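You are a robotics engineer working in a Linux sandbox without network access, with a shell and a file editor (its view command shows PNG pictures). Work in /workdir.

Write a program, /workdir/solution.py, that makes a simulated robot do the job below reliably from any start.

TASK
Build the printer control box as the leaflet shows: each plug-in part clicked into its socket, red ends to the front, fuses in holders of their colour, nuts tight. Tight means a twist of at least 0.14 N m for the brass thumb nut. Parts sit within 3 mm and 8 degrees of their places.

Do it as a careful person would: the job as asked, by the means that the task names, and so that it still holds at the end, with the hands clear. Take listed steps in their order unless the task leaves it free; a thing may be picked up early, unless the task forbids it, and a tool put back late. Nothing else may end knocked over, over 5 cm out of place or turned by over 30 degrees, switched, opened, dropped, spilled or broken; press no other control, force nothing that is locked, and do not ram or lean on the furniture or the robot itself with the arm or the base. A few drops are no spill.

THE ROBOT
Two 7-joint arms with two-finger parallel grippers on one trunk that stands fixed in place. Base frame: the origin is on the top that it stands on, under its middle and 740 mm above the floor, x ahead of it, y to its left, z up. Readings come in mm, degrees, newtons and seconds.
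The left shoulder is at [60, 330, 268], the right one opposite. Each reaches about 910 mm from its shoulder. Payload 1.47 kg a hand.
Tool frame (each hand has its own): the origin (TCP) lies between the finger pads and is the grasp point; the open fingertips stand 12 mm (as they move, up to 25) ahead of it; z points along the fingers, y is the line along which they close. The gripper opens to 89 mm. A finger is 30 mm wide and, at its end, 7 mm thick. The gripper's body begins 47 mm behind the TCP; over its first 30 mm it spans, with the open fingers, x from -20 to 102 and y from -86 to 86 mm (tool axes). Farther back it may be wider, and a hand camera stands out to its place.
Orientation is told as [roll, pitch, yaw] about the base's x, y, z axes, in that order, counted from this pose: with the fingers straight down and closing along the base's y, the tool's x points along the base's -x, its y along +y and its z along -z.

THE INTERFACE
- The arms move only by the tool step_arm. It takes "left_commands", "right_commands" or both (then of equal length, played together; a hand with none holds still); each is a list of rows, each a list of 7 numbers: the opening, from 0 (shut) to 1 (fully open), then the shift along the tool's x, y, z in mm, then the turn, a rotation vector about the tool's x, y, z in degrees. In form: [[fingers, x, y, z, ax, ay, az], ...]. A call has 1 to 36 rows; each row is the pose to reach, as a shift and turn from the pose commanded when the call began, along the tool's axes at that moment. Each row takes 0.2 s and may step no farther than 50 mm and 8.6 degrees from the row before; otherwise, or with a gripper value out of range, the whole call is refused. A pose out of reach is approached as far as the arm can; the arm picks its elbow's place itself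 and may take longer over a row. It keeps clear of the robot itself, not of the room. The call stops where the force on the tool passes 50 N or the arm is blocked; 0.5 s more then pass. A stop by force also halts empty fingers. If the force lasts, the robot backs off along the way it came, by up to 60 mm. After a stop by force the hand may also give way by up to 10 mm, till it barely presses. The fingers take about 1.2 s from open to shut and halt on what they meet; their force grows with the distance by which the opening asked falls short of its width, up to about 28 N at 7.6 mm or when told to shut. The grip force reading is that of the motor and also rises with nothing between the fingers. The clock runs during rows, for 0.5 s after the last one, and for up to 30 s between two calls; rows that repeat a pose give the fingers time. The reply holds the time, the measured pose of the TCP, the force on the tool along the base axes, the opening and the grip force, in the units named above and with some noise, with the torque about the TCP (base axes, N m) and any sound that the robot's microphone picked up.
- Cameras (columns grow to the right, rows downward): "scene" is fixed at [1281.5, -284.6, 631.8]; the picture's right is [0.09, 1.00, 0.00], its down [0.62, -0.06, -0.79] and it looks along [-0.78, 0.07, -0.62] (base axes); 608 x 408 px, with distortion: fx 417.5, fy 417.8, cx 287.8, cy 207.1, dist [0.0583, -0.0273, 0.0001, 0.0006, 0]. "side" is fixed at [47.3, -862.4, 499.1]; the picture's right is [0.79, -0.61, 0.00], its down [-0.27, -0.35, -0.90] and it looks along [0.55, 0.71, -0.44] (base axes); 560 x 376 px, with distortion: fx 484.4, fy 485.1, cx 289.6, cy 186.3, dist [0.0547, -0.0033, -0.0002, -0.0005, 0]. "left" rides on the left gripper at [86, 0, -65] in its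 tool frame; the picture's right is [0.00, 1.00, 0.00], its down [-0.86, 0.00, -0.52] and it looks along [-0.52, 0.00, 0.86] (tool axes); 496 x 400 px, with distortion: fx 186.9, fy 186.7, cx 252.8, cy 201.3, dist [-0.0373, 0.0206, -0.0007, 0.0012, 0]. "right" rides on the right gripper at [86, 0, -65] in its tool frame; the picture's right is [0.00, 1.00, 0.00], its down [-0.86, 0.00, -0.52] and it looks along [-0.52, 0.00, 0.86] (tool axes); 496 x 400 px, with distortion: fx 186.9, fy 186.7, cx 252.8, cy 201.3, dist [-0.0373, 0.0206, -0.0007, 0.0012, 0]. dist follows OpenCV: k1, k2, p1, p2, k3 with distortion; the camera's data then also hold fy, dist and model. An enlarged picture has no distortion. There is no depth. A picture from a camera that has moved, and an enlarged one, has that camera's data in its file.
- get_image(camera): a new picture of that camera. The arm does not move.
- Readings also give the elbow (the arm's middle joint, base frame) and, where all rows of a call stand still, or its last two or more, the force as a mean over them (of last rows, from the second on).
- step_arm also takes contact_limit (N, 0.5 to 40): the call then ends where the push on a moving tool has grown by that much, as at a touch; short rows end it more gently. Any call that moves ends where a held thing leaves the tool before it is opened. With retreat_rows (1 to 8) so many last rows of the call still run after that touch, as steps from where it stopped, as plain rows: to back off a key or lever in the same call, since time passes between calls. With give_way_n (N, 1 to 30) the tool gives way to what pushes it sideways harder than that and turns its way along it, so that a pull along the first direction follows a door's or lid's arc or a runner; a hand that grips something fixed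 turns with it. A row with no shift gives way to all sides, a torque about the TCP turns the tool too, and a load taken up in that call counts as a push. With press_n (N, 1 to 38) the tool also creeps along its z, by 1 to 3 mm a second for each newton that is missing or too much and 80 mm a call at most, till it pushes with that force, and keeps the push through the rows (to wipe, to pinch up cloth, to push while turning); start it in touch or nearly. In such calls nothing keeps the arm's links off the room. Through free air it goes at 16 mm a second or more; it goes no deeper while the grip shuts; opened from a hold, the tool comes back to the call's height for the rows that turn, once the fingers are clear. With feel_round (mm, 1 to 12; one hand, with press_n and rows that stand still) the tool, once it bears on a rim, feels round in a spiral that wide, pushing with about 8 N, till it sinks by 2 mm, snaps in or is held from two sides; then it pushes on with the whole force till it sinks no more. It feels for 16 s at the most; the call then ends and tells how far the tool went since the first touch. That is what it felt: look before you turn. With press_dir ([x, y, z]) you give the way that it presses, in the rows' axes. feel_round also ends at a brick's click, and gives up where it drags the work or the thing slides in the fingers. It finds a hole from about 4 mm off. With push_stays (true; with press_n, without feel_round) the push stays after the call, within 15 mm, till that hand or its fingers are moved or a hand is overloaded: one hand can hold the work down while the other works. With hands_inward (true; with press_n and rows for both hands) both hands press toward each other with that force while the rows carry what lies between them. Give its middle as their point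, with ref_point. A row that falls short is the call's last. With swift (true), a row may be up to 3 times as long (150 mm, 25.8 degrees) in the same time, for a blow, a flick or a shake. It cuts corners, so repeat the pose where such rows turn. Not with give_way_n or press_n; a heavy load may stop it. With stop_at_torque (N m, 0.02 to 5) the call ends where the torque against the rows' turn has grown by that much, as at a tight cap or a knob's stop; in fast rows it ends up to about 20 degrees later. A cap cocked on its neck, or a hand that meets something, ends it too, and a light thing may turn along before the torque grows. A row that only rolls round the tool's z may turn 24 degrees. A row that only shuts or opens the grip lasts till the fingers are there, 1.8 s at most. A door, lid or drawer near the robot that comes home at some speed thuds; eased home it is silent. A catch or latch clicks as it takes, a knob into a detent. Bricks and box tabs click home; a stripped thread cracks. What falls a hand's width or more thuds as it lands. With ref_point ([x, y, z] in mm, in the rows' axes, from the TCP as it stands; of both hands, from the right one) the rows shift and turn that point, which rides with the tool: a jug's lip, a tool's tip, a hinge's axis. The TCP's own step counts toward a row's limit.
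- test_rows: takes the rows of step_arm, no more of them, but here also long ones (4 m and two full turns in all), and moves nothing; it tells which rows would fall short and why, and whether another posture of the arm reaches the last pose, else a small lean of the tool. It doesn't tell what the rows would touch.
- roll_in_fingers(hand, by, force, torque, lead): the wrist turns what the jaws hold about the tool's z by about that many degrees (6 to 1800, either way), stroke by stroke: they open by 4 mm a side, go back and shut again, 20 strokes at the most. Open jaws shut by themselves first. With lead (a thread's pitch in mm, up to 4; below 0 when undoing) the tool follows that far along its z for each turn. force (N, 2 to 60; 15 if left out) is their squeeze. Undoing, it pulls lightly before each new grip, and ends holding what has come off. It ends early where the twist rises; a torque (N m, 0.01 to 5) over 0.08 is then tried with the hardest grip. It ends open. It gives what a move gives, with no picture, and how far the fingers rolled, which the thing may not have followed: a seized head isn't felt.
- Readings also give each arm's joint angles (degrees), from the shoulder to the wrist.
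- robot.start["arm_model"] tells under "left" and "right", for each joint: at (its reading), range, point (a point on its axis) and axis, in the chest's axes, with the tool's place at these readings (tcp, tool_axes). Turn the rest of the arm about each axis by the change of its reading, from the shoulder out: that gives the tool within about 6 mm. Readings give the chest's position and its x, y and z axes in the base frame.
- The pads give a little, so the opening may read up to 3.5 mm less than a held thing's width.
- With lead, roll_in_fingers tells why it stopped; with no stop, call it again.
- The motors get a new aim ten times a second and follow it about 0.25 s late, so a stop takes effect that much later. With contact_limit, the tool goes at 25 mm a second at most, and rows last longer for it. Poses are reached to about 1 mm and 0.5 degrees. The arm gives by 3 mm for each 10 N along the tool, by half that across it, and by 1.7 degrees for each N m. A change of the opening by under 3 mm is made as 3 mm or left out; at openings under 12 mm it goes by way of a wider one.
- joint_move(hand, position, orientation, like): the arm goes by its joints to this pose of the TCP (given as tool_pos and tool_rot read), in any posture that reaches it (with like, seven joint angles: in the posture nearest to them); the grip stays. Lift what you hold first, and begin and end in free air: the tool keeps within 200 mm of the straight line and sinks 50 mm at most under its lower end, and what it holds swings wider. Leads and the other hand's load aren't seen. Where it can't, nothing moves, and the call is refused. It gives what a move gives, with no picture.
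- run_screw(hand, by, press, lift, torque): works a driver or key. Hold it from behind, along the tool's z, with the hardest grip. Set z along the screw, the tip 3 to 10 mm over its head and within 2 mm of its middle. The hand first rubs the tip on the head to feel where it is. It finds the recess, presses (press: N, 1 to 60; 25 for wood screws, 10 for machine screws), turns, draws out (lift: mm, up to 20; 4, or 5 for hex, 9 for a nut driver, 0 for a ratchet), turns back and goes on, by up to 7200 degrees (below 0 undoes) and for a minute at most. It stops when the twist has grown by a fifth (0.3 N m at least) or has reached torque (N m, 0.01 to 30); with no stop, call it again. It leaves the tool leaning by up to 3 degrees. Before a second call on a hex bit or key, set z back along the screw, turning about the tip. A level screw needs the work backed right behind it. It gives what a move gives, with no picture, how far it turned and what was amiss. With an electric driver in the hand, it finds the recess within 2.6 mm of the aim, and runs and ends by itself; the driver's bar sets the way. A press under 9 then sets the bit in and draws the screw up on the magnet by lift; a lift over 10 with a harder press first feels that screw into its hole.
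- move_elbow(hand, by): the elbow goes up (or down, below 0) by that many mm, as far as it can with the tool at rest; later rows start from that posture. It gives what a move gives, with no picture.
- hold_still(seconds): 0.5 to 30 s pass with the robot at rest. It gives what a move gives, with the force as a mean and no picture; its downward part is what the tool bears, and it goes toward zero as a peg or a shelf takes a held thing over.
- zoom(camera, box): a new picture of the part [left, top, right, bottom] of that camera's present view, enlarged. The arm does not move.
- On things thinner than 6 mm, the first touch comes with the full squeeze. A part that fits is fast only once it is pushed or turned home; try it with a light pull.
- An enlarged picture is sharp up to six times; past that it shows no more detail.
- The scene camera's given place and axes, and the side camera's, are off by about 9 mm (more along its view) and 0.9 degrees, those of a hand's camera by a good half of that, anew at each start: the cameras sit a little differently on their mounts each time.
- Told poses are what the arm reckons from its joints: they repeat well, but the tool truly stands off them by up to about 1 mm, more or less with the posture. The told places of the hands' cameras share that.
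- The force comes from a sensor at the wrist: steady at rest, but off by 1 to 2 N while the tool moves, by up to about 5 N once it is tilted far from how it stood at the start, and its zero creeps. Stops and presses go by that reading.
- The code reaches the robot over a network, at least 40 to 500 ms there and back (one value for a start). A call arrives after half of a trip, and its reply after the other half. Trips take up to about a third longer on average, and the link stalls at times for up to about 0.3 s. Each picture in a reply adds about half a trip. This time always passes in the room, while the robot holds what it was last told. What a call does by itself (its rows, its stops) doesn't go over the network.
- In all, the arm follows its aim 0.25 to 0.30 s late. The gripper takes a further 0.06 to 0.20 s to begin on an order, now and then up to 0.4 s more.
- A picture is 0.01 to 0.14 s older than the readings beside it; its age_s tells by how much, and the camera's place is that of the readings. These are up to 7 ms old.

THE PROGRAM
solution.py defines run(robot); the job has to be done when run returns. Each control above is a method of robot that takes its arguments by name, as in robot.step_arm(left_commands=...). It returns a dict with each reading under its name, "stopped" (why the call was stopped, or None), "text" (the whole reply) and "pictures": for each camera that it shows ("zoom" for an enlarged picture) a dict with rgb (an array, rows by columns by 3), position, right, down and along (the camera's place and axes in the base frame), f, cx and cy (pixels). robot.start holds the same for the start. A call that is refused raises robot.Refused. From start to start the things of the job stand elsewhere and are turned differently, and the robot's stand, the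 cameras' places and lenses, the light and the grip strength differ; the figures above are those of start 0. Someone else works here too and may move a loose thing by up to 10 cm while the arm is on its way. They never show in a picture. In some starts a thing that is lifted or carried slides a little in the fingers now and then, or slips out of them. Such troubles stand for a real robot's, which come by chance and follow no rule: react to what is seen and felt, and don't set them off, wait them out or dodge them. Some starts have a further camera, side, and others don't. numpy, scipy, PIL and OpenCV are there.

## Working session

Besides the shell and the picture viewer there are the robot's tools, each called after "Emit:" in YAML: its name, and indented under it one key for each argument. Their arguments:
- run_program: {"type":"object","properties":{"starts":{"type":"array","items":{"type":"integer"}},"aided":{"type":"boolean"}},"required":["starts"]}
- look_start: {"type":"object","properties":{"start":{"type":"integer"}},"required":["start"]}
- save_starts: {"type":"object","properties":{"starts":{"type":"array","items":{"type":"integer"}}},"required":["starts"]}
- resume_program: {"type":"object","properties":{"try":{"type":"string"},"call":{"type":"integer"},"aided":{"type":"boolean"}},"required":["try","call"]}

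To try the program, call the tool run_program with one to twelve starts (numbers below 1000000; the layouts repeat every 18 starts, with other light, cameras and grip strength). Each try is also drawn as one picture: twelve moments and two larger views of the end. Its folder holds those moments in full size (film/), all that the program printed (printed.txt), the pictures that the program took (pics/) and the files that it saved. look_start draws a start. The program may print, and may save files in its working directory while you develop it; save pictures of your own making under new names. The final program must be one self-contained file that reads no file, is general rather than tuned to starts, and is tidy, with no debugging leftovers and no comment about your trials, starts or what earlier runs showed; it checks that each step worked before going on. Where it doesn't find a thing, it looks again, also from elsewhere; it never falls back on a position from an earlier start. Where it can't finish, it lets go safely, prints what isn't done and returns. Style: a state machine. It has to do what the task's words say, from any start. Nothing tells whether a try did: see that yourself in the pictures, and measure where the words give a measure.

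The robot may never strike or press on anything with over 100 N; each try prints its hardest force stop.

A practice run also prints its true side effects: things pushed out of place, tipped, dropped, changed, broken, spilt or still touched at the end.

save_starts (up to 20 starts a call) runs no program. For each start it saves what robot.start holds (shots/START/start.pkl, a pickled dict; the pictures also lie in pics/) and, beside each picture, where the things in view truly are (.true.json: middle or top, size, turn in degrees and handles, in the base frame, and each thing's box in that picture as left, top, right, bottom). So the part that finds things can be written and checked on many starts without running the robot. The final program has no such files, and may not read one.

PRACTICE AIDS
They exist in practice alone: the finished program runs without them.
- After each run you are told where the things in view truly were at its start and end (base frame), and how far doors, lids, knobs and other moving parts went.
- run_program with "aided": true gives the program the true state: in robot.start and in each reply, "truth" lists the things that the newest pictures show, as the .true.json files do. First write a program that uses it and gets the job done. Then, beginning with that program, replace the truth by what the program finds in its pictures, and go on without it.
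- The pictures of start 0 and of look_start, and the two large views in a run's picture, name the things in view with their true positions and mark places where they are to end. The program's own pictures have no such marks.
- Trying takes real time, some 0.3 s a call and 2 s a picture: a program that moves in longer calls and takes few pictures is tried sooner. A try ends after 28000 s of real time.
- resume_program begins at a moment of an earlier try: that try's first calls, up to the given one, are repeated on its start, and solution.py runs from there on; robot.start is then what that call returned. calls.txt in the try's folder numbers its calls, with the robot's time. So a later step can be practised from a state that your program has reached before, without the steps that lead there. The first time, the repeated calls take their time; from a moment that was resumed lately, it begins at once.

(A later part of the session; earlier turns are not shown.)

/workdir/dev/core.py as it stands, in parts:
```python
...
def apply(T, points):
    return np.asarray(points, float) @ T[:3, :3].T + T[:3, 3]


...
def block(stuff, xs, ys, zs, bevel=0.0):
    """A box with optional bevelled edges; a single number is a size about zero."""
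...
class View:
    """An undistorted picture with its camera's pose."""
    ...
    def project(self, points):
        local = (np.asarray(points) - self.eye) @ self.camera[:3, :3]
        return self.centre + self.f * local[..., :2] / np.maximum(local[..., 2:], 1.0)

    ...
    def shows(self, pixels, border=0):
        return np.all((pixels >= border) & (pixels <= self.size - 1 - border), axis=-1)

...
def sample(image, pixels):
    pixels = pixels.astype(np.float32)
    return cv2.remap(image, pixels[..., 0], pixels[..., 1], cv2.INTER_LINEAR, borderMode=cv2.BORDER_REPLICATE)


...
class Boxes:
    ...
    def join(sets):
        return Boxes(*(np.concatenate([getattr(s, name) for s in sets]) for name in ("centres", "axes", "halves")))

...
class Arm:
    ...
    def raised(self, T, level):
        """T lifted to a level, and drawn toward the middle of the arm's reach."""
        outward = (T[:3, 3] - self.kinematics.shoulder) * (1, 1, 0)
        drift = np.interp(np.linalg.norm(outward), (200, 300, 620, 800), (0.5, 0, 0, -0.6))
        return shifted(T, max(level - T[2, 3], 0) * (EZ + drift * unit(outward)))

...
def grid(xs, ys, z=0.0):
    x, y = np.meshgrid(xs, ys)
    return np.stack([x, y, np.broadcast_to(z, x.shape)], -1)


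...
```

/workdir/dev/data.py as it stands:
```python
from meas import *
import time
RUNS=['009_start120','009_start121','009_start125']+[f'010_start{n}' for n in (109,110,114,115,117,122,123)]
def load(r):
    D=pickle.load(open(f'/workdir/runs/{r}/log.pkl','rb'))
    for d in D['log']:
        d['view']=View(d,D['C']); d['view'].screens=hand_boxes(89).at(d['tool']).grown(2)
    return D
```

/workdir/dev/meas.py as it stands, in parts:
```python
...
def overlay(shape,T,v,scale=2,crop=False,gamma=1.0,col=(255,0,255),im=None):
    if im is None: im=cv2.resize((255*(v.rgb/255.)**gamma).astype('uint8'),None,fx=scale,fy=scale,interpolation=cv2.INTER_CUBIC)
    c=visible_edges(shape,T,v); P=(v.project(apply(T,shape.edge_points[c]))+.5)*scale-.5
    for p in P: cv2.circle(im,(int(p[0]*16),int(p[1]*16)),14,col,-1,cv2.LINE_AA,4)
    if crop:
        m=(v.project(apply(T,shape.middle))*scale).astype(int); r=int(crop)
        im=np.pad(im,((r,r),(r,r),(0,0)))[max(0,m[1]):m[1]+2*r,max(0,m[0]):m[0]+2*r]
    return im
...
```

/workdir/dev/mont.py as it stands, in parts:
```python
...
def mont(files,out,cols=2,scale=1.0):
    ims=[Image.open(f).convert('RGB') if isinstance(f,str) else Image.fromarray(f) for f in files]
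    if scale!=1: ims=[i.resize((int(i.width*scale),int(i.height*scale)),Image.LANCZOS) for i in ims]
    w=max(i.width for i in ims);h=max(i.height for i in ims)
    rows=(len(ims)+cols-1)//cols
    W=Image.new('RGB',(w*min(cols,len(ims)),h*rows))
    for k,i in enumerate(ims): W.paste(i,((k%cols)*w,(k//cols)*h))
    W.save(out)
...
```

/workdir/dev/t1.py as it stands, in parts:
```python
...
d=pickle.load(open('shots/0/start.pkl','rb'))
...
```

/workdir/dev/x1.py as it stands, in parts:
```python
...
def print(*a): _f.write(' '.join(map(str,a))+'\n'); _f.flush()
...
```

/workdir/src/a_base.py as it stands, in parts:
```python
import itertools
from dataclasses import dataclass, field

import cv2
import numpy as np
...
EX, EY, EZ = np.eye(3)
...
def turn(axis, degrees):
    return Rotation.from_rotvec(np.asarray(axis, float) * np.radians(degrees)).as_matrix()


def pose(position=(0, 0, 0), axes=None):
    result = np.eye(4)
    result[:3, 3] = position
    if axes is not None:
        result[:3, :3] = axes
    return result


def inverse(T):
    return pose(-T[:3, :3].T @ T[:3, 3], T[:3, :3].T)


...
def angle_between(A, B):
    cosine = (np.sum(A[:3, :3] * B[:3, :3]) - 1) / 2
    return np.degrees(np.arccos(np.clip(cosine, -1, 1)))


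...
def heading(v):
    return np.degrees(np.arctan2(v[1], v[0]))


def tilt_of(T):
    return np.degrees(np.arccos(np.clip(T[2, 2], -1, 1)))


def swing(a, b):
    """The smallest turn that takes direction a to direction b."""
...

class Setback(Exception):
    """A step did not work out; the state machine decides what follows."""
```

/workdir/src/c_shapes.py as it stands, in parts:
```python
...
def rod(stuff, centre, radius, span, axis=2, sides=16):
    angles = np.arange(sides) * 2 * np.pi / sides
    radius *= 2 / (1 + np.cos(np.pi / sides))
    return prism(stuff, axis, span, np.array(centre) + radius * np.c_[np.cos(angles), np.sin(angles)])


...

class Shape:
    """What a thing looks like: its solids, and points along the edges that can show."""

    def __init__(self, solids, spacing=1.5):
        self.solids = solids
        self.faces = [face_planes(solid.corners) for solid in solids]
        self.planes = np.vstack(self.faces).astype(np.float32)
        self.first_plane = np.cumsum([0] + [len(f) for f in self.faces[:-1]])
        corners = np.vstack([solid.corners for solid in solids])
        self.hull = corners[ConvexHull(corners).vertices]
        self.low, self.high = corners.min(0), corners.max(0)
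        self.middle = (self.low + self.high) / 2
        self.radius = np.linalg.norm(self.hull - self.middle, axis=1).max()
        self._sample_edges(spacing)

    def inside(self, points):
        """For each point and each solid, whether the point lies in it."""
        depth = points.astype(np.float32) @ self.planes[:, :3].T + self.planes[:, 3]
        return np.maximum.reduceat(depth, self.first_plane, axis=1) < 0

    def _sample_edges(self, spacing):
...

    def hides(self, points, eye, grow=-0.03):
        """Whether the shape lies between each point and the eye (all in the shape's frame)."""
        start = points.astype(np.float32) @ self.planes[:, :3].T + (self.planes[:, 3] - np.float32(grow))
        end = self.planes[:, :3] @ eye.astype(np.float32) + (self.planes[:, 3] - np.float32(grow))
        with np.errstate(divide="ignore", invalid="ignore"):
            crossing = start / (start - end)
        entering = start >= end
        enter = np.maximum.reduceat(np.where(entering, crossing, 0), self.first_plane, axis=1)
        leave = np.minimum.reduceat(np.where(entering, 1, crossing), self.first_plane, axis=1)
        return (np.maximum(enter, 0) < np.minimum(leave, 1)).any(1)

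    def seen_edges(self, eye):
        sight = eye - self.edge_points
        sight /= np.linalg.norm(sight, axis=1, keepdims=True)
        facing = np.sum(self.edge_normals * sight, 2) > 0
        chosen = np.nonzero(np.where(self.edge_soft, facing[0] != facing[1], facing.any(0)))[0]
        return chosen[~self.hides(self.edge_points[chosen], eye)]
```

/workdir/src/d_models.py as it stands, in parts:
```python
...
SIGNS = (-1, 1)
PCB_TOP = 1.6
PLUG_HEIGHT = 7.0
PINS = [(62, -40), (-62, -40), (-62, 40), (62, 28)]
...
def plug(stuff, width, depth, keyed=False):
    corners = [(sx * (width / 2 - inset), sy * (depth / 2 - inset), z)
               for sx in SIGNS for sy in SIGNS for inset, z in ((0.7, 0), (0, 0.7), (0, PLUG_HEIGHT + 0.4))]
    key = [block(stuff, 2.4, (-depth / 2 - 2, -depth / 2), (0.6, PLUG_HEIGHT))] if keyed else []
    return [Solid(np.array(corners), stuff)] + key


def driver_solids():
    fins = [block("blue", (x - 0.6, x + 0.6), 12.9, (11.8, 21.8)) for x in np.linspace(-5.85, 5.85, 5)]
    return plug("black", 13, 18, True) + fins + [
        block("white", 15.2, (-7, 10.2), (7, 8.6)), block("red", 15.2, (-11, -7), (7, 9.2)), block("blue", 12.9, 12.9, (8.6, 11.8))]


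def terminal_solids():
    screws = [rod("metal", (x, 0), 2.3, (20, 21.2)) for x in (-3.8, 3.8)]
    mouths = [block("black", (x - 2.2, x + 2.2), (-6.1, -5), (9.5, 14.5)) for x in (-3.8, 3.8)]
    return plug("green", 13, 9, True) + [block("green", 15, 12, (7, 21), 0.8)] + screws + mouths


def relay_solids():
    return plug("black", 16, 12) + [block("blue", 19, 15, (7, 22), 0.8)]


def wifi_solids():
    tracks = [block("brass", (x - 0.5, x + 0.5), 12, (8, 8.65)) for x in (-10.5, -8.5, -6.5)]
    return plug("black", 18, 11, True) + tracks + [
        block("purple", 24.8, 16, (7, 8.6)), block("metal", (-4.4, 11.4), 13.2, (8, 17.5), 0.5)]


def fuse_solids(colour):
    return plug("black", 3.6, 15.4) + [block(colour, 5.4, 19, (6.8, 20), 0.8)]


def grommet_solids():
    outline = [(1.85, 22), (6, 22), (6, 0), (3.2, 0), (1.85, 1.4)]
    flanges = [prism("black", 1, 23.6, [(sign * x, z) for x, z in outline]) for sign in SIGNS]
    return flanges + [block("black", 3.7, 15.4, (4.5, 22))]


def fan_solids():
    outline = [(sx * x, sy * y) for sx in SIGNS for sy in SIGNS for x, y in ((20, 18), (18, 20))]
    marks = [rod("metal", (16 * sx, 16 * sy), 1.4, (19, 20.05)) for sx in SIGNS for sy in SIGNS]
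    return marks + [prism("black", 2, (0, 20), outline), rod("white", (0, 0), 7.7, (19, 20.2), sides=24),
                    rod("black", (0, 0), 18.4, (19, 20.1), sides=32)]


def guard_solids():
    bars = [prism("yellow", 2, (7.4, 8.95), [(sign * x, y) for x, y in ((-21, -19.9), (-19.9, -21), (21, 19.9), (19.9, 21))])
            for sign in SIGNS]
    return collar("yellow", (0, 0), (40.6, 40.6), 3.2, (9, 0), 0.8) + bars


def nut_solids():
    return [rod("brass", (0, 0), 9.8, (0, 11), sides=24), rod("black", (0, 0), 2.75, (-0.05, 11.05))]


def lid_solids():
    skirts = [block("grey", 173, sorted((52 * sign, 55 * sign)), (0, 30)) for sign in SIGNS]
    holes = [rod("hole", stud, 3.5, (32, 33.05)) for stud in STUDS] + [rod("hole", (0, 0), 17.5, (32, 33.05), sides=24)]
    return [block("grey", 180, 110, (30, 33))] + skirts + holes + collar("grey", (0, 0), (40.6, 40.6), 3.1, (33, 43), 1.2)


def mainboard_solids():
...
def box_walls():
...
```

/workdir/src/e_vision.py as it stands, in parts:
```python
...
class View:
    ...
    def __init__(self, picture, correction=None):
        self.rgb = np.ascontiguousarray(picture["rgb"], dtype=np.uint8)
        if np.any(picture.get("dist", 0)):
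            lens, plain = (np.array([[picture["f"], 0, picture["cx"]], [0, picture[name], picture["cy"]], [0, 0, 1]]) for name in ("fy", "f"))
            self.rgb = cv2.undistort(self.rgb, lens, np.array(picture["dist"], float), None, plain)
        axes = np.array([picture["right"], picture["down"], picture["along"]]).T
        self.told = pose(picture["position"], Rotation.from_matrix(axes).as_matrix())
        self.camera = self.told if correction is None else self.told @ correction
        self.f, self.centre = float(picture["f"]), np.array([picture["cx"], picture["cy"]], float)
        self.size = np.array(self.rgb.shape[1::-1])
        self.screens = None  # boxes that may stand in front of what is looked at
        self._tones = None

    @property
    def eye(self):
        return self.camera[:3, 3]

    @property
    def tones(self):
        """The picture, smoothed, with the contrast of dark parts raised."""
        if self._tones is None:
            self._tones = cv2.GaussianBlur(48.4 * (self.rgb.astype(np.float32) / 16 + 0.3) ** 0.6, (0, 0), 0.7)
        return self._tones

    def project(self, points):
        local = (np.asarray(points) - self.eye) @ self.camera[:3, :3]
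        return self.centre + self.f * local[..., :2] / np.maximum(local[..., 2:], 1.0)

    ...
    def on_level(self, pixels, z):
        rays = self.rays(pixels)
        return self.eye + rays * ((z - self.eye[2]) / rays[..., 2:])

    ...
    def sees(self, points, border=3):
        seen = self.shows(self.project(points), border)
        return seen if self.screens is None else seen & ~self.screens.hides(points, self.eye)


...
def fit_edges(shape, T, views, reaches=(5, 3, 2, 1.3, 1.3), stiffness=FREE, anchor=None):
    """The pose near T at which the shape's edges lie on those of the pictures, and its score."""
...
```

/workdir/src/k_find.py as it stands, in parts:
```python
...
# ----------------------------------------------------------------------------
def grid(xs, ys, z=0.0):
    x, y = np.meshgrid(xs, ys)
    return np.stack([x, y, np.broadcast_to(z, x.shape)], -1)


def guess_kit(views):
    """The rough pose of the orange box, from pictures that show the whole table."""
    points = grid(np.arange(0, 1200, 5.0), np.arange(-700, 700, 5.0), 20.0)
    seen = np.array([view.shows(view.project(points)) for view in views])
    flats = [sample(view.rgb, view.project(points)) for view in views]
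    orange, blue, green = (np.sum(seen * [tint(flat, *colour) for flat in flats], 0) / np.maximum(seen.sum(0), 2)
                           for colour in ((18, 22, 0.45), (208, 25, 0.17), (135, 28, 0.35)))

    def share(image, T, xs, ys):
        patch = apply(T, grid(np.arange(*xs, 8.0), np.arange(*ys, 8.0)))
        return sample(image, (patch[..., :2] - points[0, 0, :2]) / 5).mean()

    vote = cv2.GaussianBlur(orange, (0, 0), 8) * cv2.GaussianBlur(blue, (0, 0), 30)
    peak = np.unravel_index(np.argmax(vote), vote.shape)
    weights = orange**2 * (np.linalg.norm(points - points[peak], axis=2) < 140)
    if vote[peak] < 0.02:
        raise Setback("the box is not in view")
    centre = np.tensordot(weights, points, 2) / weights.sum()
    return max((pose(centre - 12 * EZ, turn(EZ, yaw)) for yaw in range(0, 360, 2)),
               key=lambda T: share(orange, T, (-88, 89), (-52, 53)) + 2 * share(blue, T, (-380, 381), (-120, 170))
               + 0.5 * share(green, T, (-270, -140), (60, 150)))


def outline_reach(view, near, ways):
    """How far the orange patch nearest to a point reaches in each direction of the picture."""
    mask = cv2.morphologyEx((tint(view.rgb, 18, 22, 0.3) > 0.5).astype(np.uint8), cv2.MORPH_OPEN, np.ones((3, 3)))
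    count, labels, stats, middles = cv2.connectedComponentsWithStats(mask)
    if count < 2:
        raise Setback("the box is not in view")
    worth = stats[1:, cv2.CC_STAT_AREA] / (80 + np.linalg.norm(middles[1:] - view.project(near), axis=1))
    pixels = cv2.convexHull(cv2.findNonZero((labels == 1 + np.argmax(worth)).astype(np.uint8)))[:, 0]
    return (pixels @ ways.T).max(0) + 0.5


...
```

View /tmp/m.png

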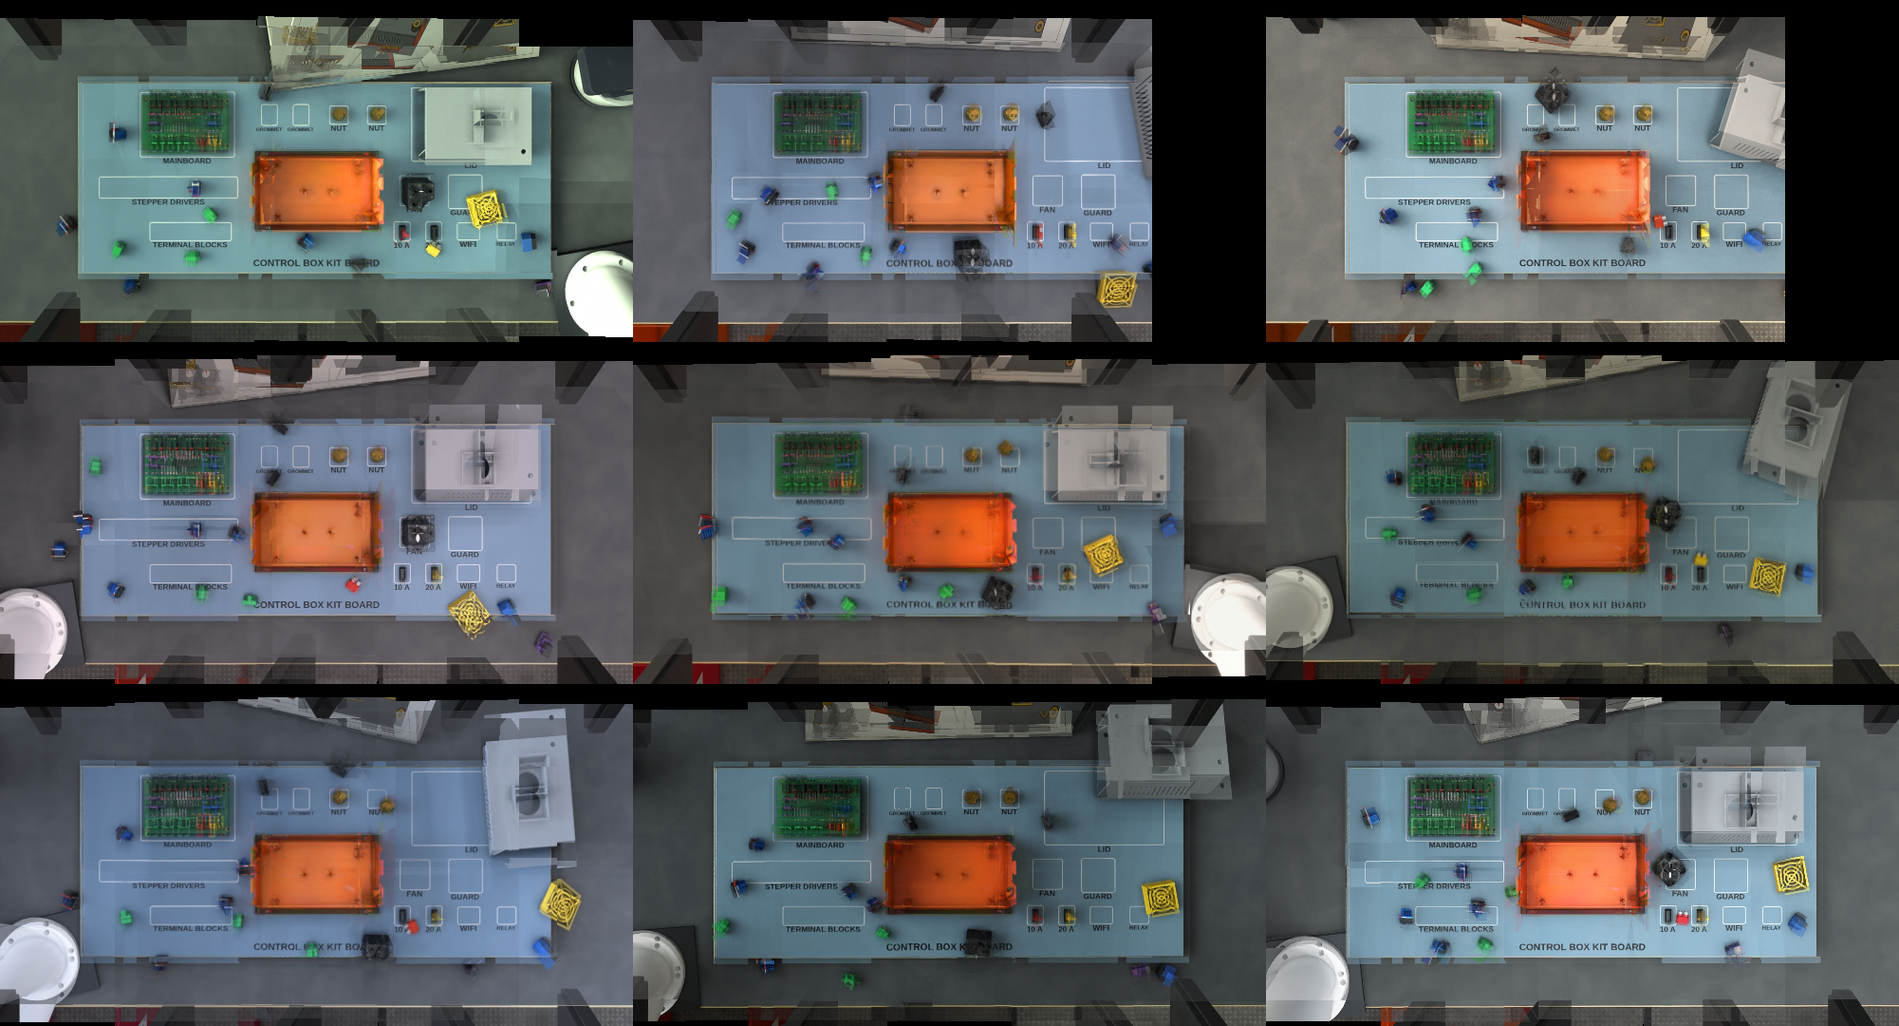

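```bash
cd /workdir && cat > dev/r7.py <<'E'
from data import *
# kit board rectangle, by edges
def make(x0,x1,y0,y1): return [block('board',(x0,x1),(y0,y1),(-12,0))]
for r in RUNS[3:]:
    D=load(r); K=D['K']
    vs=[d['view'] for d in D['log'] if isinstance(d['tag'],tuple)]
    out=[]
    for (a,b) in [((-400,-100),(-350,140)),((350,-100),(400,20)),((-340,-160),(-200,-110)),((200,-160),(340,-110)),((-340,150),(-200,190)),((-100,150),(130,190))]:
        xs=np.arange(a[0],b[0],.5); ys=np.arange(a[1],b[1],.5); P=apply(K,grid(xs,ys)); ax=0 if len(xs)<len(ys) else 1; c=xs if ax==0 else ys; res=[]
        for v in vs:
            px=v.project(P)
            if v.shows(px).mean()<.95: continue
            f=sample(v.rgb,px).astype('f4'); pr=np.median(f[...,2]-f[...,0],ax); g=np.abs(np.gradient(ndimage.gaussian_filter1d(pr,1))); res.append(c[np.argmax(g)])
        out.append(np.median(res) if res else 0)
    print(r,np.array(out))
D=load('009_start120'); ims=[]
for r,p,h in [('009_start120',(0,0,60),130),('010_start117',(0,0,60),130),('009_start120',(60,330,0),130),('010_start110',(60,330,0),130)]:
    D=load(r); z=D['K'][2,3]-12
    P=grid(np.arange(-150,200,1.)+p[0],np.arange(175,-175,-1.)+p[1],z)
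    vs=[d['view'] for d in D['log']]+[View(q) for q in D['start']['pictures'].values()]
    vs=sorted(vs,key=lambda v:-v.shows(v.project(P)).mean())[:3]
    for v in vs:
        im=sample(v.rgb,v.project(P))*v.shows(v.project(P))[...,None].astype('uint8'); im=(255*(im/255)**.7).astype('uint8'); im[25::50,::2]=(255,0,255); im[::2,::50]=(255,0,255); ims.append(im); print(v.eye)
mont(ims,'/tmp/m.png',6,0.9)
E
python3 -W ignore dev/r7.py
```

```text
010_start109 [   0.    369.5  -129.25 -128.5   168.5   169.  ]
010_start110 [   0.    369.   -127.75 -130.    170.    170.  ]
010_start114 [   0.    370.5  -128.   -129.5   168.5   169.25]
010_start115 [   0.    369.5  -128.5  -129.    169.    169.25]
010_start117 [   0.   369.  -130.  -128.5  168.   169. ]
010_start122 [   0.    368.5  -129.   -128.75  168.5   168.5 ]
010_start123 [   0.    369.75 -129.   -131.25  168.5   168.75]
[1159.6  440.   684.3]
[ 101.6  413.4 1311.5]
[160.23  20.34 316.48]
[1127.9 -730.   669. ]
[ 685.6 -460.  1033.2]
[259.78 -51.24 327.52]
[1159.6  440.   684.3]
[ 101.6  413.4 1311.5]
[160.23  20.34 316.48]
[885.4 726.  847.5]
[ 534.2  258.6 1028.2]
[278.57 338.11 314.61]
```

View /tmp/m.png

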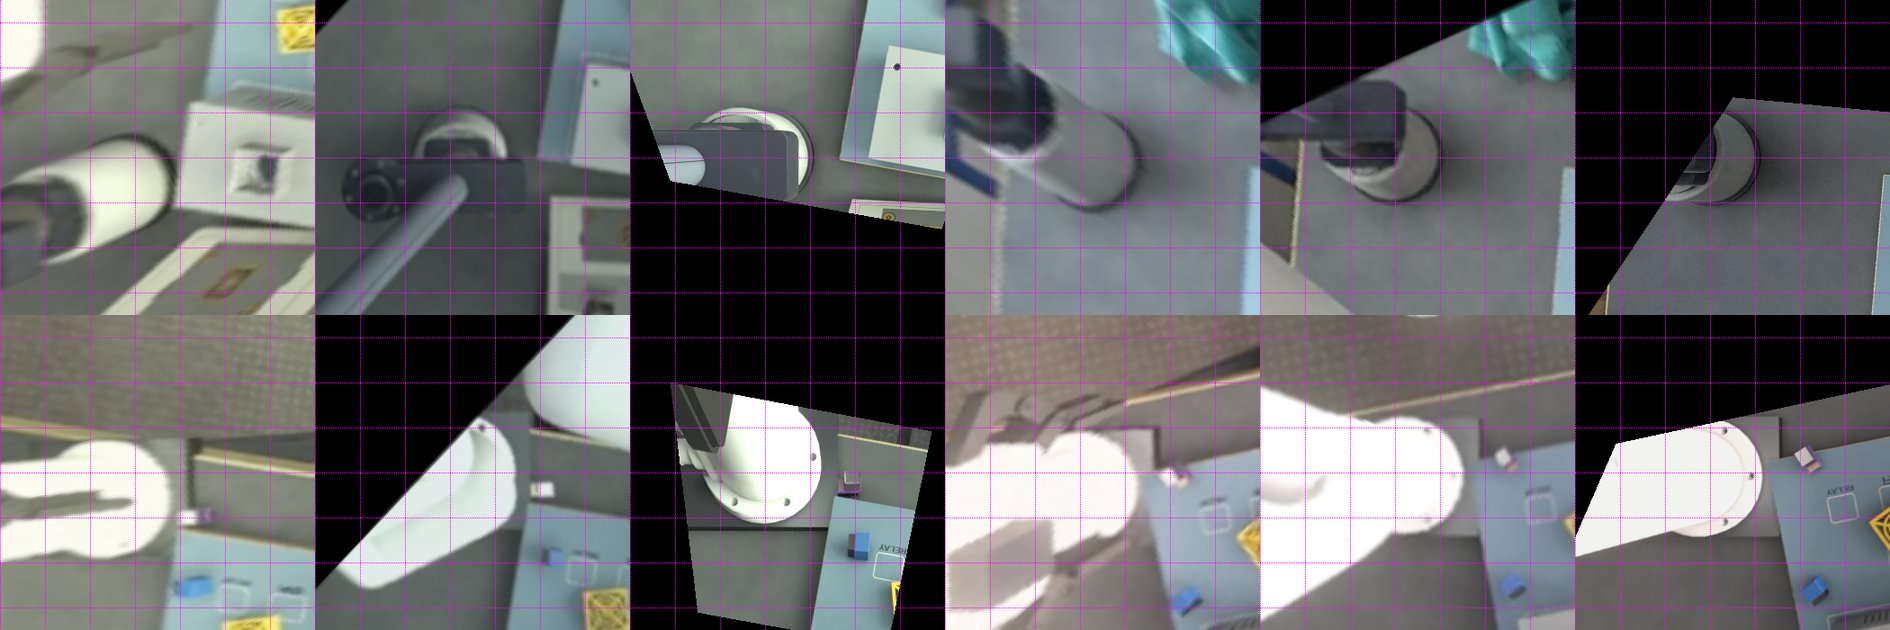

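```bash
cd /workdir
python3 - <<'E'
s=open('src/d_models.py').read()
s=s.replace('''    return plug("black", 3.6, 15.4) + [block(colour, 5.4, 19, (6.8, 20), 0.8)]''','''    return [block(colour, 5.4, 19, (7, 20), 0.8)] + [block("metal", 0.8, (y - 2.6, y + 2.6), (0, 7.5)) for y in (-4.7, 4.7)]''')
s=s.replace('''    return flanges + [block("black", 3.7, 15.4, (4.5, 22))]''','''    return flanges + [block("black", 3.7, 15.4, (4.5, 22)), rod("black", (0, 13), 3.5, 12.6, axis=0)]''')
open('src/d_models.py','w').write(s)
s=open('src/c_shapes.py').read()
s=s.replace('''    def hides(self, points, eye, grow''','''    def _sample_faces(self, spacing):
        points, normals, stuffs = [], [], []
        for solid in self.solids:
            hull = ConvexHull(solid.corners)
            a, b, c = solid.corners[hull.simplices].transpose(1, 0, 2)
            areas = np.linalg.norm(np.cross(b - a, c - a), axis=1) / 2
            chosen = evenly(areas, round(areas.sum() / spacing**2))
            u, v = (np.arange(len(chosen))[:, None] * step % 1 for step in (0.7549, 0.5698))
            points.append(a[chosen] + np.sqrt(u) * ((b - a)[chosen] + v * (c - b)[chosen]))
            normals.append(hull.equations[chosen, :3])
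            stuffs += [self.stuffs.index(solid.stuff)] * len(chosen)
        points, normals = np.vstack(points), np.vstack(normals)
        bare = ~self.inside(points + 0.02 * normals).any(1)
        self.face_points, self.face_normals, self.face_stuffs = points[bare], normals[bare], np.array(stuffs)[bare]
        self.face_area = spacing**2

    def hides(self, points, eye, grow''')
s=s.replace('''        self._sample_edges(spacing)
''','''        self.stuffs, self.spacing = sorted({solid.stuff for solid in solids}), spacing
        self._sample_edges(spacing)
        self._sample_faces(self.radius / 14)
''')
s=s.replace('''class Shape:''','''def evenly(weights, count):
    """Indices drawn at even steps, each in proportion to its weight."""
    return np.searchsorted(np.cumsum(weights), (np.arange(count) + 0.5) * np.sum(weights) / max(count, 1))


class Shape:''')
s=s.replace('''    def seen_edges(self, eye):''','''    def seen_faces(self, eye):
        """The face points that an eye sees, and the area that each stands for."""
        sight = eye - self.face_points
        facing = np.sum(self.face_normals * sight, 1) / np.linalg.norm(sight, axis=1)
        chosen = np.nonzero(facing > 0)[0]
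        chosen = chosen[~self.hides(self.face_points[chosen], eye, -0.01)]
        return chosen, facing[chosen] * self.face_area

    def seen_edges(self, eye):''')
open('src/c_shapes.py','w').write(s)
E
cat > src/f_colour.py <<'E'
# ----------------------------------------------------------------------------
# Colours
# ----------------------------------------------------------------------------
HUES = {"blue": (220, 22, 0.52), "green": (135, 30, 0.3), "red": (0, 14, 0.5), "yellow": (48, 12, 0.45), "brass": (42, 16, 0.35),
        "purple": (282, 28, 0.28), "orange": (20, 12, 0.45)}


def ramp(value, low, high):
    return np.clip((value - low) / (high - low), 0, 1)


def hue_saturation(rgb):
    return cv2.cvtColor((np.asarray(rgb, np.float32) + 6) / 261, cv2.COLOR_RGB2HSV)


def tint(hsv, hue, spread, saturation):
    """How surely each pixel has about this hue and at least this saturation."""
    off = np.abs((hsv[..., 0] - hue + 180) % 360 - 180)
    return ramp(off, spread + 5, spread - 5) * ramp(hsv[..., 1], saturation - 0.08, saturation + 0.08)


def chroma(rgb):
    return np.log((rgb[..., ::2] + 6) / (rgb[..., 1:2] + 6))


class Ground:
    """The kit board on the table: where it lies, and the colours that the hand's camera gives both."""

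    def __init__(self, kit, views):
        self.kit, self.to_kit = kit, inverse(kit)
        boards, tables = [], []
        for view in views:
            pixels = grid(np.arange(4, view.size[0], 9), np.arange(4, view.size[1], 9))[..., :2].reshape(-1, 2)
            points = view.on_level(pixels, kit[2, 3])
            rgb, inset = view.rgb[pixels[:, 1].astype(int), pixels[:, 0].astype(int)] + 1.0, self.inset(points)
            seen = view.sees(points) & (view.rays(pixels)[:, 2] < -0.3)
            board, table = rgb[seen & (inset > 5)], rgb[seen & (inset < -15) & (inset > -70)]
            if min(len(board), len(table)) > 150:
                tables.append(np.median(table, 0))
                blueness = (board / tables[-1])[:, 2] / (board / tables[-1])[:, 0]
                boards += list(board[(blueness > 1.2) & (blueness < 2)] / tables[-1])
        if not boards:
            raise Setback("the kit board is not in view")
        self.grey = np.median([table / table[1] for table in tables], 0).astype(np.float32)
        self.board = np.median(boards, 0).astype(np.float32)

    def inset(self, points):
        """How far inside the kit board's rim each point lies."""
        local = apply(self.to_kit, points)[..., :2]
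        return np.minimum(local - BOARD[0], BOARD[1] - local).min(-1)

    def level(self, points):
        return self.kit[2, 3] - BOARD_THICKNESS * (self.inset(points) < 0)

    def evidence(self, view, points, stuffs):
        """For a grid of points and each stuff: from 1, the view shows that stuff there, to -1, it does not."""
        pixels = view.project(points)
        rgb = sample(view.smooth, pixels) / self.grey
        hsv, colour, bright = hue_saturation(rgb), chroma(rgb), rgb[..., 1] + 1
        over_board = self.inset(view.on_level(pixels, self.kit[2, 3])) > 0
        board = ramp(np.linalg.norm(colour - chroma(90 * self.board), axis=-1), 0.22, 0.13) * over_board
        neutral = ramp(hsv[..., 1], 0.32, 0.16) * (1 - board)
        plain = np.where(over_board, board, neutral) * view.shows(pixels) > 0.8
        if plain.mean() > 0.03:
            bright = bright / np.percentile((bright / np.where(over_board, self.board[1], 1))[plain], 60)
        else:
            bright = bright / 80
        table = neutral * ~over_board * ramp(bright, 0.5, 0.85) * ramp(bright, 1.45, 1.2)
        ground = np.maximum(board, table)
        dull = ramp(hsv[..., 1] * np.minimum(hsv[..., 2] * 3, 1), 0.5, 0.3)
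        likes = {"black": dull * ramp(bright, 1.5, 1.0) * (1 - board * ramp(bright, 0.4, 0.7)), "metal": 0.55 + 0.25 * dull, "hole": 0.5,
                 "white": dull * (0.6 + 0.4 * ramp(bright, 0.8, 1.5)), "grey": neutral * (0.5 + 0.5 * ramp(bright, 0.7, 1.3))}
        likes = [likes[stuff] if stuff in likes else tint(hsv, *HUES[stuff]) for stuff in stuffs]
        return np.array([like * (2 - 1.25 * ground) - 1 for like in likes], np.float32)


E
cat > src/h_search.py <<'E'
# ----------------------------------------------------------------------------
# Finding how a part lies: a search over its poses by colours and edges
# ----------------------------------------------------------------------------
SLANTS = 8  # edge directions that are told apart


def sphere(count):
    z, angle = 1 - (2 * np.arange(count) + 1) / count, np.arange(count) * 2.39996
    return np.c_[np.sqrt(1 - z**2) * np.cos(angle), np.sqrt(1 - z**2) * np.sin(angle), z]


class Aspects:
    """A few face points and edge points of a shape, for each side that it can be seen from."""

    def __init__(self, shape, count=48):
        self.sides = sphere(220)
        faces, edges, weights = [], [], []
        for side in self.sides:
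            chosen, areas = shape.seen_faces(shape.middle + 300 * side)
            faces.append(chosen[evenly(areas, count)])
            chosen = shape.seen_edges(shape.middle + 300 * side)
            lengths = np.linalg.norm(np.cross(shape.edge_ways[chosen], side), axis=1) * shape.spacing
            edges.append(chosen[evenly(lengths, count)])
            weights.append(areas.sum())
        self.face_points, self.face_stuffs = shape.face_points[faces] - shape.middle, shape.face_stuffs[faces]
        self.edge_points, self.edge_ways = shape.edge_points[edges] - shape.middle, shape.edge_ways[edges]
        self.area = np.mean(weights)
        self.weights = np.array(weights) / self.area


def edge_evidence(flat, scale):
    """For each edge direction, how surely a picture has such an edge at each pixel."""
    gx, gy = (cv2.Sobel(flat, cv2.CV_32F, *order, scale=scale / 8) for order in ((1, 0), (0, 1)))
    xx, yy, xy = (cv2.GaussianBlur(np.einsum("ijk,ijk->ij", a, b), (0, 0), 1.0) for a, b in ((gx, gx), (gy, gy), (gx, gy)))
    power = np.hypot(xx - yy, 2 * xy) + 1e-6
    strength = np.maximum(np.sqrt(power) - 0.7 * cv2.blur(np.minimum(np.sqrt(power), 4), (11, 11)) - 0.3, 0)
    strength /= strength + 2.5
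    angles = 2 * np.pi * np.arange(SLANTS, dtype=np.float32) / SLANTS
    return [strength * ramp(((yy - xx) * np.cos(a) - 2 * xy * np.sin(a)) / power, 0.35, 0.85) for a in angles]


class Clues:
    """What one view says about a part near a point, laid out on the level of that point."""

    def __init__(self, view, ground, kind, centre, leeway):
        shape = kind.shape
        self.view, self.kind, self.centre = view, kind, centre
        self.cell = min(shape.radius / 20, 2.0)
        self.half = int((1.7 * shape.radius + leeway + 8) / self.cell)
        fine = (np.arange(4 * self.half + 2) - 2 * self.half - 0.5) * self.cell / 2
        coarse = np.arange(-self.half, self.half + 1) * self.cell
        points = grid(coarse, coarse) + centre
        rays = (points[::3, ::3] - view.eye).reshape(-1, 3)
        sight = centre - view.eye
        seen = view.sees(view.eye + rays * ((sight @ sight) / (rays @ sight))[:, None]).reshape(points[::3, ::3].shape[:2])
        seen = cv2.erode(cv2.resize(seen.astype(np.float32), points.shape[:2], interpolation=cv2.INTER_NEAREST), np.ones((3, 3)))
        pitch = self.cell / 2 * view.f / (sight @ view.camera[:3, 2])
        tones = view.tones if pitch < 1.5 else cv2.GaussianBlur(view.tones, (0, 0), 0.4 * pitch)
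        edges = edge_evidence(sample(tones, view.project(grid(fine, fine) + centre)), 1 / min(pitch, np.sqrt(pitch)))
        edges = [cv2.resize(e, points.shape[:2], interpolation=cv2.INTER_AREA) for e in edges]
        self.colours = ground.evidence(view, points, shape.stuffs) * seen
        self.maps = []
        for blur in (1.8, 1.1, 0.6):
            spread = cv2.getStructuringElement(cv2.MORPH_ELLIPSE, (3, 3))
            layers = [*self.colours, *((cv2.dilate(e, spread, iterations=int(blur + 0.3)) - 0.3) * seen for e in edges)]
            self.maps.append(np.array([cv2.GaussianBlur(layer, (0, 0), blur) for layer in layers]).ravel())

    def lay(self, offsets):
        """Where points, given from the centre, come to lie in the maps."""
        eye = self.view.eye - self.centre
        return (eye[:2] + (offsets[..., :2] - eye[:2]) * (eye[2] / (eye[2] - offsets[..., 2:]))) / self.cell

    def index(self, layers, places):
        side = 2 * self.half + 1
        cells = np.clip(np.rint(places).astype(np.int32) + self.half, 0, side - 1)
        return ((layers * side + cells[..., 1]) * side + cells[..., 0]).astype(np.int32)

    def rate(self, axes, offsets, shifts, stage):
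        """A quick score for each pose (axes, and the middle's offset) with each further shift."""
        aspects = self.kind.aspects
        side = np.argmax((self.view.eye - self.centre) @ axes @ aspects.sides.T, axis=1)
        back = axes.transpose(0, 2, 1)
        faces = self.index(aspects.face_stuffs[side], self.lay(aspects.face_points[side] @ back + offsets[:, None]))
        points = aspects.edge_points[side] @ back + offsets[:, None]
        places = self.lay(points)
        ways = self.lay(points + aspects.edge_ways[side] @ back) - places
        slants = np.rint(np.arctan2(ways[..., 1], ways[..., 0]) * SLANTS / np.pi).astype(int) % SLANTS
        edges = self.index(len(self.colours) + slants, places)
        steps = (np.rint(self.lay(shifts)) @ (1, 2 * self.half + 1)).astype(np.int32)
        colour, edge = (self.maps[stage].take(at[:, :, None] + steps, mode="clip").mean(1) for at in (faces, edges))
        return colour * aspects.weights[side, None] + 1.5 * edge

    def colour_score(self, T):
        shape = self.kind.shape
        chosen, areas = shape.seen_faces(apply(inverse(T), self.view.eye))
        at = self.index(shape.face_stuffs[chosen], self.lay(apply(T, shape.face_points[chosen]) - self.centre))
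        return self.colours.ravel()[at] @ areas / ((areas.sum() + self.kind.aspects.area) / 2)


def lattice(*axes):
    return np.array(list(itertools.product(*axes)), float)


def distinct(kind, axes, offsets, scores, count, apart):
    """The best poses, leaving out those that resemble a better one."""
    scores, kept = scores.copy(), []
    while len(kept) < count and scores.max() > -np.inf:
        best = np.argmax(scores)
        kept.append(best)
        likeness = np.einsum("nij,sij->ns", axes, axes[best] @ kind.symmetries).max(1)
        scores[(likeness > 1 + 2 * np.cos(np.radians(apart))) & (np.linalg.norm(offsets - offsets[best], axis=1) < kind.shape.radius / 4)] = -np.inf
    return kept


def search_pose(kind, views, ground, centre, leeway, floors, finalists=5):
    """The pose that fits the views best, for a part that lies within the leeway of a point on one of the floors; and its score."""
    shape = kind.shape
    clues = [Clues(view, ground, kind, centre, leeway) for view in views]
    cell = clues[0].cell
    step = min(20.0, 800 / shape.radius)
    axes = np.array([turn(EZ, yaw) @ rest for rest in kind.rests for yaw in np.arange(0, 360, step)])
    axes = axes[distinct(kind, axes, np.zeros((len(axes), 3)), np.zeros(len(axes)), len(axes), step / 3)]
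    heights = -((shape.hull - shape.middle) @ axes[:, 2].T).min(0)
    offsets = np.outer(heights + min(floors) - centre[2], EZ)
    span = np.arange(-round(leeway / cell / 4), round(leeway / cell / 4) + 1) * cell * 4
    shifts = lattice(span, span, np.array(floors) - min(floors))
    shifts = shifts[np.hypot(shifts[:, 0], shifts[:, 1]) < leeway + 3 * cell]
    around = lattice(*[(0, -1, 1)] * 3)
    for stage, (count, shift) in enumerate(((24, 2.0), (12, 1.0), (finalists, 0))):
        scores = sum(clue.rate(axes, offsets, shifts, stage) for clue in clues)
        offsets = offsets + shifts[scores.argmax(1)]
        kept = distinct(kind, axes, offsets, scores.max(1), count, 1.2 * step)
        axes, offsets = axes[kept], offsets[kept]
        if shift:
            turns = Rotation.from_rotvec(around * step / (2 + 2 * stage), degrees=True).as_matrix()
            axes, offsets = (turns @ axes[:, None]).reshape(-1, 3, 3), np.repeat(offsets, len(turns), axis=0)
            shifts = around * shift * cell
    results = []
    for R, offset in zip(axes, offsets):
        T, edges = fit_edges(shape, pose(centre + offset - R @ shape.middle, R), views)
        results.append((T, edges + 0.5 * np.mean([clue.colour_score(T) for clue in clues])))
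    search_pose.all = results
    return max(results, key=lambda result: result[1])


E
cat > src/g_kinds.py <<'E'
class Kind:
    """A kind of part: its shape, the ways it can lie and the faces it can be gripped by."""

    def __init__(self, name, solids, mark, symmetry=1, tumbles=True):
        self.name, self.mark = name, mark
        self.shape = Shape(solids, 1.0 if tumbles else 2.5)
        self.symmetries = np.array([turn(EZ, 360 * k / symmetry) for k in range(symmetry)])
        ups = [up for up in itertools.product((0, 1, -1), repeat=3) if any(up)]
        self.rests = [swing(up, EZ) for up in (ups if tumbles else ups[:1])]

    @cached_property
    def aspects(self):
        return Aspects(self.shape)


KINDS = {kind.name: kind for kind in (
    Kind("mainboard", mainboard_solids(), "green", tumbles=False),
    Kind("lid", lid_solids(), "grey", 2, tumbles=False),
    Kind("guard", guard_solids(), "yellow", 4),
    Kind("fan", fan_solids(), "black", 4),
    Kind("nut", nut_solids(), "brass", 24),
    Kind("driver", driver_solids(), "blue"),
    Kind("relay", relay_solids(), "blue", 2),
    Kind("terminal", terminal_solids(), "green"),
    Kind("red fuse", fuse_solids("red"), "red", 2),
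    Kind("yellow fuse", fuse_solids("yellow"), "yellow", 2),
    Kind("wifi", wifi_solids(), "purple"),
    Kind("grommet", grommet_solids(), "black", 2))}


E
python3 - <<'E'
s=open('/workdir/src/a_base.py').read()
s=s.replace("from dataclasses import dataclass, field\n","from dataclasses import dataclass, field\nfrom functools import cached_property\n")
s=s.replace("class Setback",'''def grid(xs, ys, z=0.0):
    x, y = np.meshgrid(xs, ys)
    return np.stack([x, y, np.broadcast_to(z, x.shape)], -1)


class Setback''')
open('/workdir/src/a_base.py','w').write(s)
s=open('/workdir/src/k_find.py').read()
a=s.index("def grid"); b=s.index("def guess_kit"); s=s[:a]+s[b:]
s=s.replace("flats = [sample(view.rgb, view.project(points)) for","flats = [hue_saturation(sample(view.rgb, view.project(points))) for").replace("tint(view.rgb,","tint(hue_saturation(view.rgb),")
open('/workdir/src/k_find.py','w').write(s)
s=open('/workdir/src/e_vision.py').read()
a=s.index("    @property\n    def tones"); b=s.index("    def project")
s=s[:a]+'''    @cached_property
    def smooth(self):
        return cv2.GaussianBlur(self.rgb.astype(np.float32), (0, 0), 0.8)

    @cached_property
    def tones(self):
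        """The picture, smoothed, with the contrast of dark parts raised."""
        return cv2.GaussianBlur(48.4 * (self.rgb.astype(np.float32) / 16 + 0.3) ** 0.6, (0, 0), 0.7)

'''+s[b:]
s=s.replace("        self._tones = None\n","")
open('/workdir/src/e_vision.py','w').write(s)
s=open('/workdir/src/d_models.py').read()
s=s.replace("PCB_TOP = 1.6\n","BOARD = np.array([(-370.0, -130.0), (370.0, 170.0)])  # the kit board's corners, from the box's middle\nBOARD_THICKNESS = 12.0\nPCB_TOP = 1.6\n",1)
open('/workdir/src/d_models.py','w').write(s)
E
cat >> dev/data.py <<'E'
def kind_of(name): return [k for n,k in KINDS.items() if n in name][0]
def closeups(D):
    G={}
    walls=Boxes.around(box_walls()).at(D['K'])
    for d in D['log']:
        d['view'].screens=Boxes.join([d['view'].screens,walls])
        if 'thing' in d: G.setdefault(id(d['thing']),(d['thing'],[]))[1].append(d['view'])
    return list(G.values())
def ground_of(D): return Ground(D['K'],[d['view'] for d in D['log'] if isinstance(d['tag'],tuple)])
E
cat > dev/s1.py <<'E'
from data import *
import os
from multiprocessing import Pool
only=sys.argv[1].split(',') if len(sys.argv)>1 and sys.argv[1] else None
NV=int(sys.argv[2]) if len(sys.argv)>2 else 3
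def job(r):
    D=load(r); g=ground_of(D); rng=np.random.default_rng(0); out=[]
    for i,(t,vs) in enumerate(closeups(D)):
        k=kind_of(t['name']); c=np.array(t['centre'])+np.r_[rng.uniform(-3,3,2),0]
        if only and k.name not in only: continue
        ins=g.inset(c); z=g.kit[2,3]
        floors=[z+8] if k.name=='mainboard' else [z] if ins>k.shape.radius else [z-12] if ins<-k.shape.radius else [z-12,z-8,z-4,z]
        k.aspects; t0=time.process_time(); T,s=search_pose(k,vs[:NV],g,c,8 if 'tilt' in t else 14,floors); dt=time.process_time()-t0
        al=sorted(search_pose.all,key=lambda x:-x[1]); 
        other=[x[1] for x in al if min(angle_between(x[0],T@pose(axes=S)) for S in k.symmetries)>25]
        out.append(dict(run=r,i=i,kind=k.name,T=T,s=s,margin=s-(other[0] if other else 0),t=t,dt=dt,err=apply(T,k.shape.middle)-t['centre'],dtilt=tilt_of(T)-t.get('tilt',0),
            dyaw=(heading(T[:3,0])-t.get('yaw',0)+180/len(k.symmetries))%(360/len(k.symmetries))-180/len(k.symmetries)))
    return out
if __name__=='__main__':
    with Pool(2) as p: R=sum(p.map(job,RUNS),[])
    pickle.dump(R,open('/tmp/s1.pkl','wb'))
    for k in KINDS:
        rs=[r for r in R if r['kind']==k]
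        if not rs: continue
        bad=[r for r in rs if abs(r['dtilt'])>5 or ('tilt' in r['t'] and np.linalg.norm(r['err'])>3)]
        good=[r for r in rs if not any(r is b for b in bad)]
        print(k,len(rs),'bad',len(bad),'dt %.2f'%np.mean([r['dt'] for r in rs]),'score',np.percentile([r['s'] for r in good] or [0],[0,10,50]),'margin',np.percentile([r['margin'] for r in good] or [0],[0,10,50]),'err',np.mean([r['err'] for r in good],0),np.std([r['err'] for r in good],0),'yaw>8:',sum(abs(r['dyaw'])>8 for r in good))
        for r in bad[:5]: print('    ',r['run'][-3:],r['i'],'s %.2f m %.2f'%(r['s'],r['margin']),r['err'],r['t'].get('tilt'),round(r['dtilt']))
E
export OMP_NUM_THREADS=1; time python3 -W ignore dev/s1.py
```

```text
mainboard 10 bad 0 dt 0.90 score [0.58 0.58 0.69] margin [0.56 0.57 0.64] err [ 0.15 -0.1   0.42] [0.35 0.24 0.76] yaw>8: 0
lid 10 bad 0 dt 0.37 score [0.73 0.78 0.87] margin [0.49 0.56 0.8 ] err [ 0.18 -0.26  0.31] [0.64 0.48 0.72] yaw>8: 0
guard 11 bad 6 dt 0.25 score [0.83 0.87 0.94] margin [0.14 0.15 0.18] err [-2.25  0.99  0.92] [1.34 2.9  0.44] yaw>8: 3
     109 13 s -0.13 m 0.02 [ 1.63  8.04 32.33] None 101
     109 15 s 0.18 m 0.01 [ -7.38 -18.92  20.71] None 109
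     114 14 s -0.09 m 0.02 [ -2.26 -11.84  24.07] None 119
     115 17 s 0.26 m 0.00 [-1.98 16.01  3.48] None 31
     115 18 s 0.93 m 0.07 [-0.66 -0.78 -2.2 ] None 17
nut 10 bad 4 dt 0.19 score [0.75 0.78 0.82] margin [0.   0.   0.01] err [-0.24 -0.43  1.78] [1.06 1.38 0.18] yaw>8: 0
     114 12 s 0.63 m 0.01 [ 0.39 -3.12  2.32] None 178
     115 12 s 0.74 m 0.01 [-2.31 -1.74  2.04] None 178
     117 10 s 0.81 m 0.00 [-0.07  0.15  1.16] None 177
     123 11 s 0.82 m 0.01 [ 0.1  -1.37  0.87] None 178
driver 50 bad 1 dt 0.23 score [0.05 0.69 0.8 ] margin [0.06 0.07 0.12] err [ 0.06 -0.06  0.35] [0.36 0.39 0.81] yaw>8: 11
     110 17 s 0.55 m 0.11 [ 2.37 -1.09 -0.09] 66 8
relay 10 bad 0 dt 0.17 score [0.63 0.74 0.8 ] margin [0.11 0.14 0.24] err [ 0.12 -0.19  0.73] [0.5  0.51 0.7 ] yaw>8: 0
terminal 30 bad 0 dt 0.20 score [0.74 0.83 0.91] margin [0.06 0.17 0.19] err [ 0.05 -0.09  0.39] [0.62 0.35 0.71] yaw>8: 0
red fuse 10 bad 0 dt 0.16 score [0.62 0.68 0.76] margin [0.14 0.18 0.28] err [ 0.06 -0.13  0.56] [0.35 0.38 0.37] yaw>8: 3
yellow fuse 10 bad 0 dt 0.16 score [0.71 0.74 0.79] margin [0.13 0.22 0.32] err [ 0.24 -0.07  0.59] [0.29 0.5  0.65] yaw>8: 1
wifi 10 bad 0 dt 0.22 score [0.46 0.47 0.55] margin [0.05 0.08 0.25] err [0.01 0.01 0.51] [0.45 0.43 0.5 ] yaw>8: 0
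grommet 18 bad 1 dt 0.18 score [0.21 0.55 0.64] margin [0.11 0.13 0.15] err [ 0.   -0.13  0.18] [0.37 0.52 0.7 ] yaw>8: 0
     115 10 s 0.11 m 0.03 [ 0.31 -0.6   6.38] 0 148
real	0m36.007s
user	0m56.366s
sys	0m0.932s
```

```bash
cd /workdir && cat > dev/s2.py <<'E'
from data import *
R=pickle.load(open('/tmp/s1.pkl','rb'))
print([(r['kind'][:3],r['t']['tilt'],round(r['dyaw'])) for r in R if 'tilt' in r['t'] and abs(r['dyaw'])>8])
sel=eval(sys.argv[1]); ims=[]; cache={}
for r in sel:
    if r['run'] not in cache: cache={r['run']:closeups(load(r['run']))}
    vs=cache[r['run']][r['i']][1]; k=KINDS[r['kind']]
    for v in (vs*3)[:3]:
        im=cv2.resize(overlay(k.shape,r['T'],v,1,crop=max(130,k.shape.radius*v.f/140),gamma=.7),(205,205),interpolation=cv2.INTER_AREA); cv2.putText(im,f"{r['run'][-3:]} {r['i']} {r['s']:.2f} {r['margin']:.2f}",(2,12),0,.45,(255,255,0)); ims.append(im)
mont(ims,'/tmp/m.png',9)
E
python3 dev/s2.py "[r for r in R if ('tilt' in r['t'] and (r['s']<.56 or r['margin']<.065)) or (r['kind']=='guard' and r['s']>.2 and r['run'][-3:]=='115') or (r['kind']=='nut' and r['run'][-3:]=='117')][:18]"
```

```text
[('yel', 90, 11), ('dri', 95, -9), ('dri', 95, -9), ('dri', 95, -19), ('red', 90, -39), ('dri', 95, 9), ('red', 90, -82), ('dri', 95, 11), ('dri', 95, 9), ('dri', 95, 9), ('dri', 95, -13), ('dri', 95, -15), ('dri', 95, -11), ('red', 90, 56), ('dri', 95, -12)]
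```

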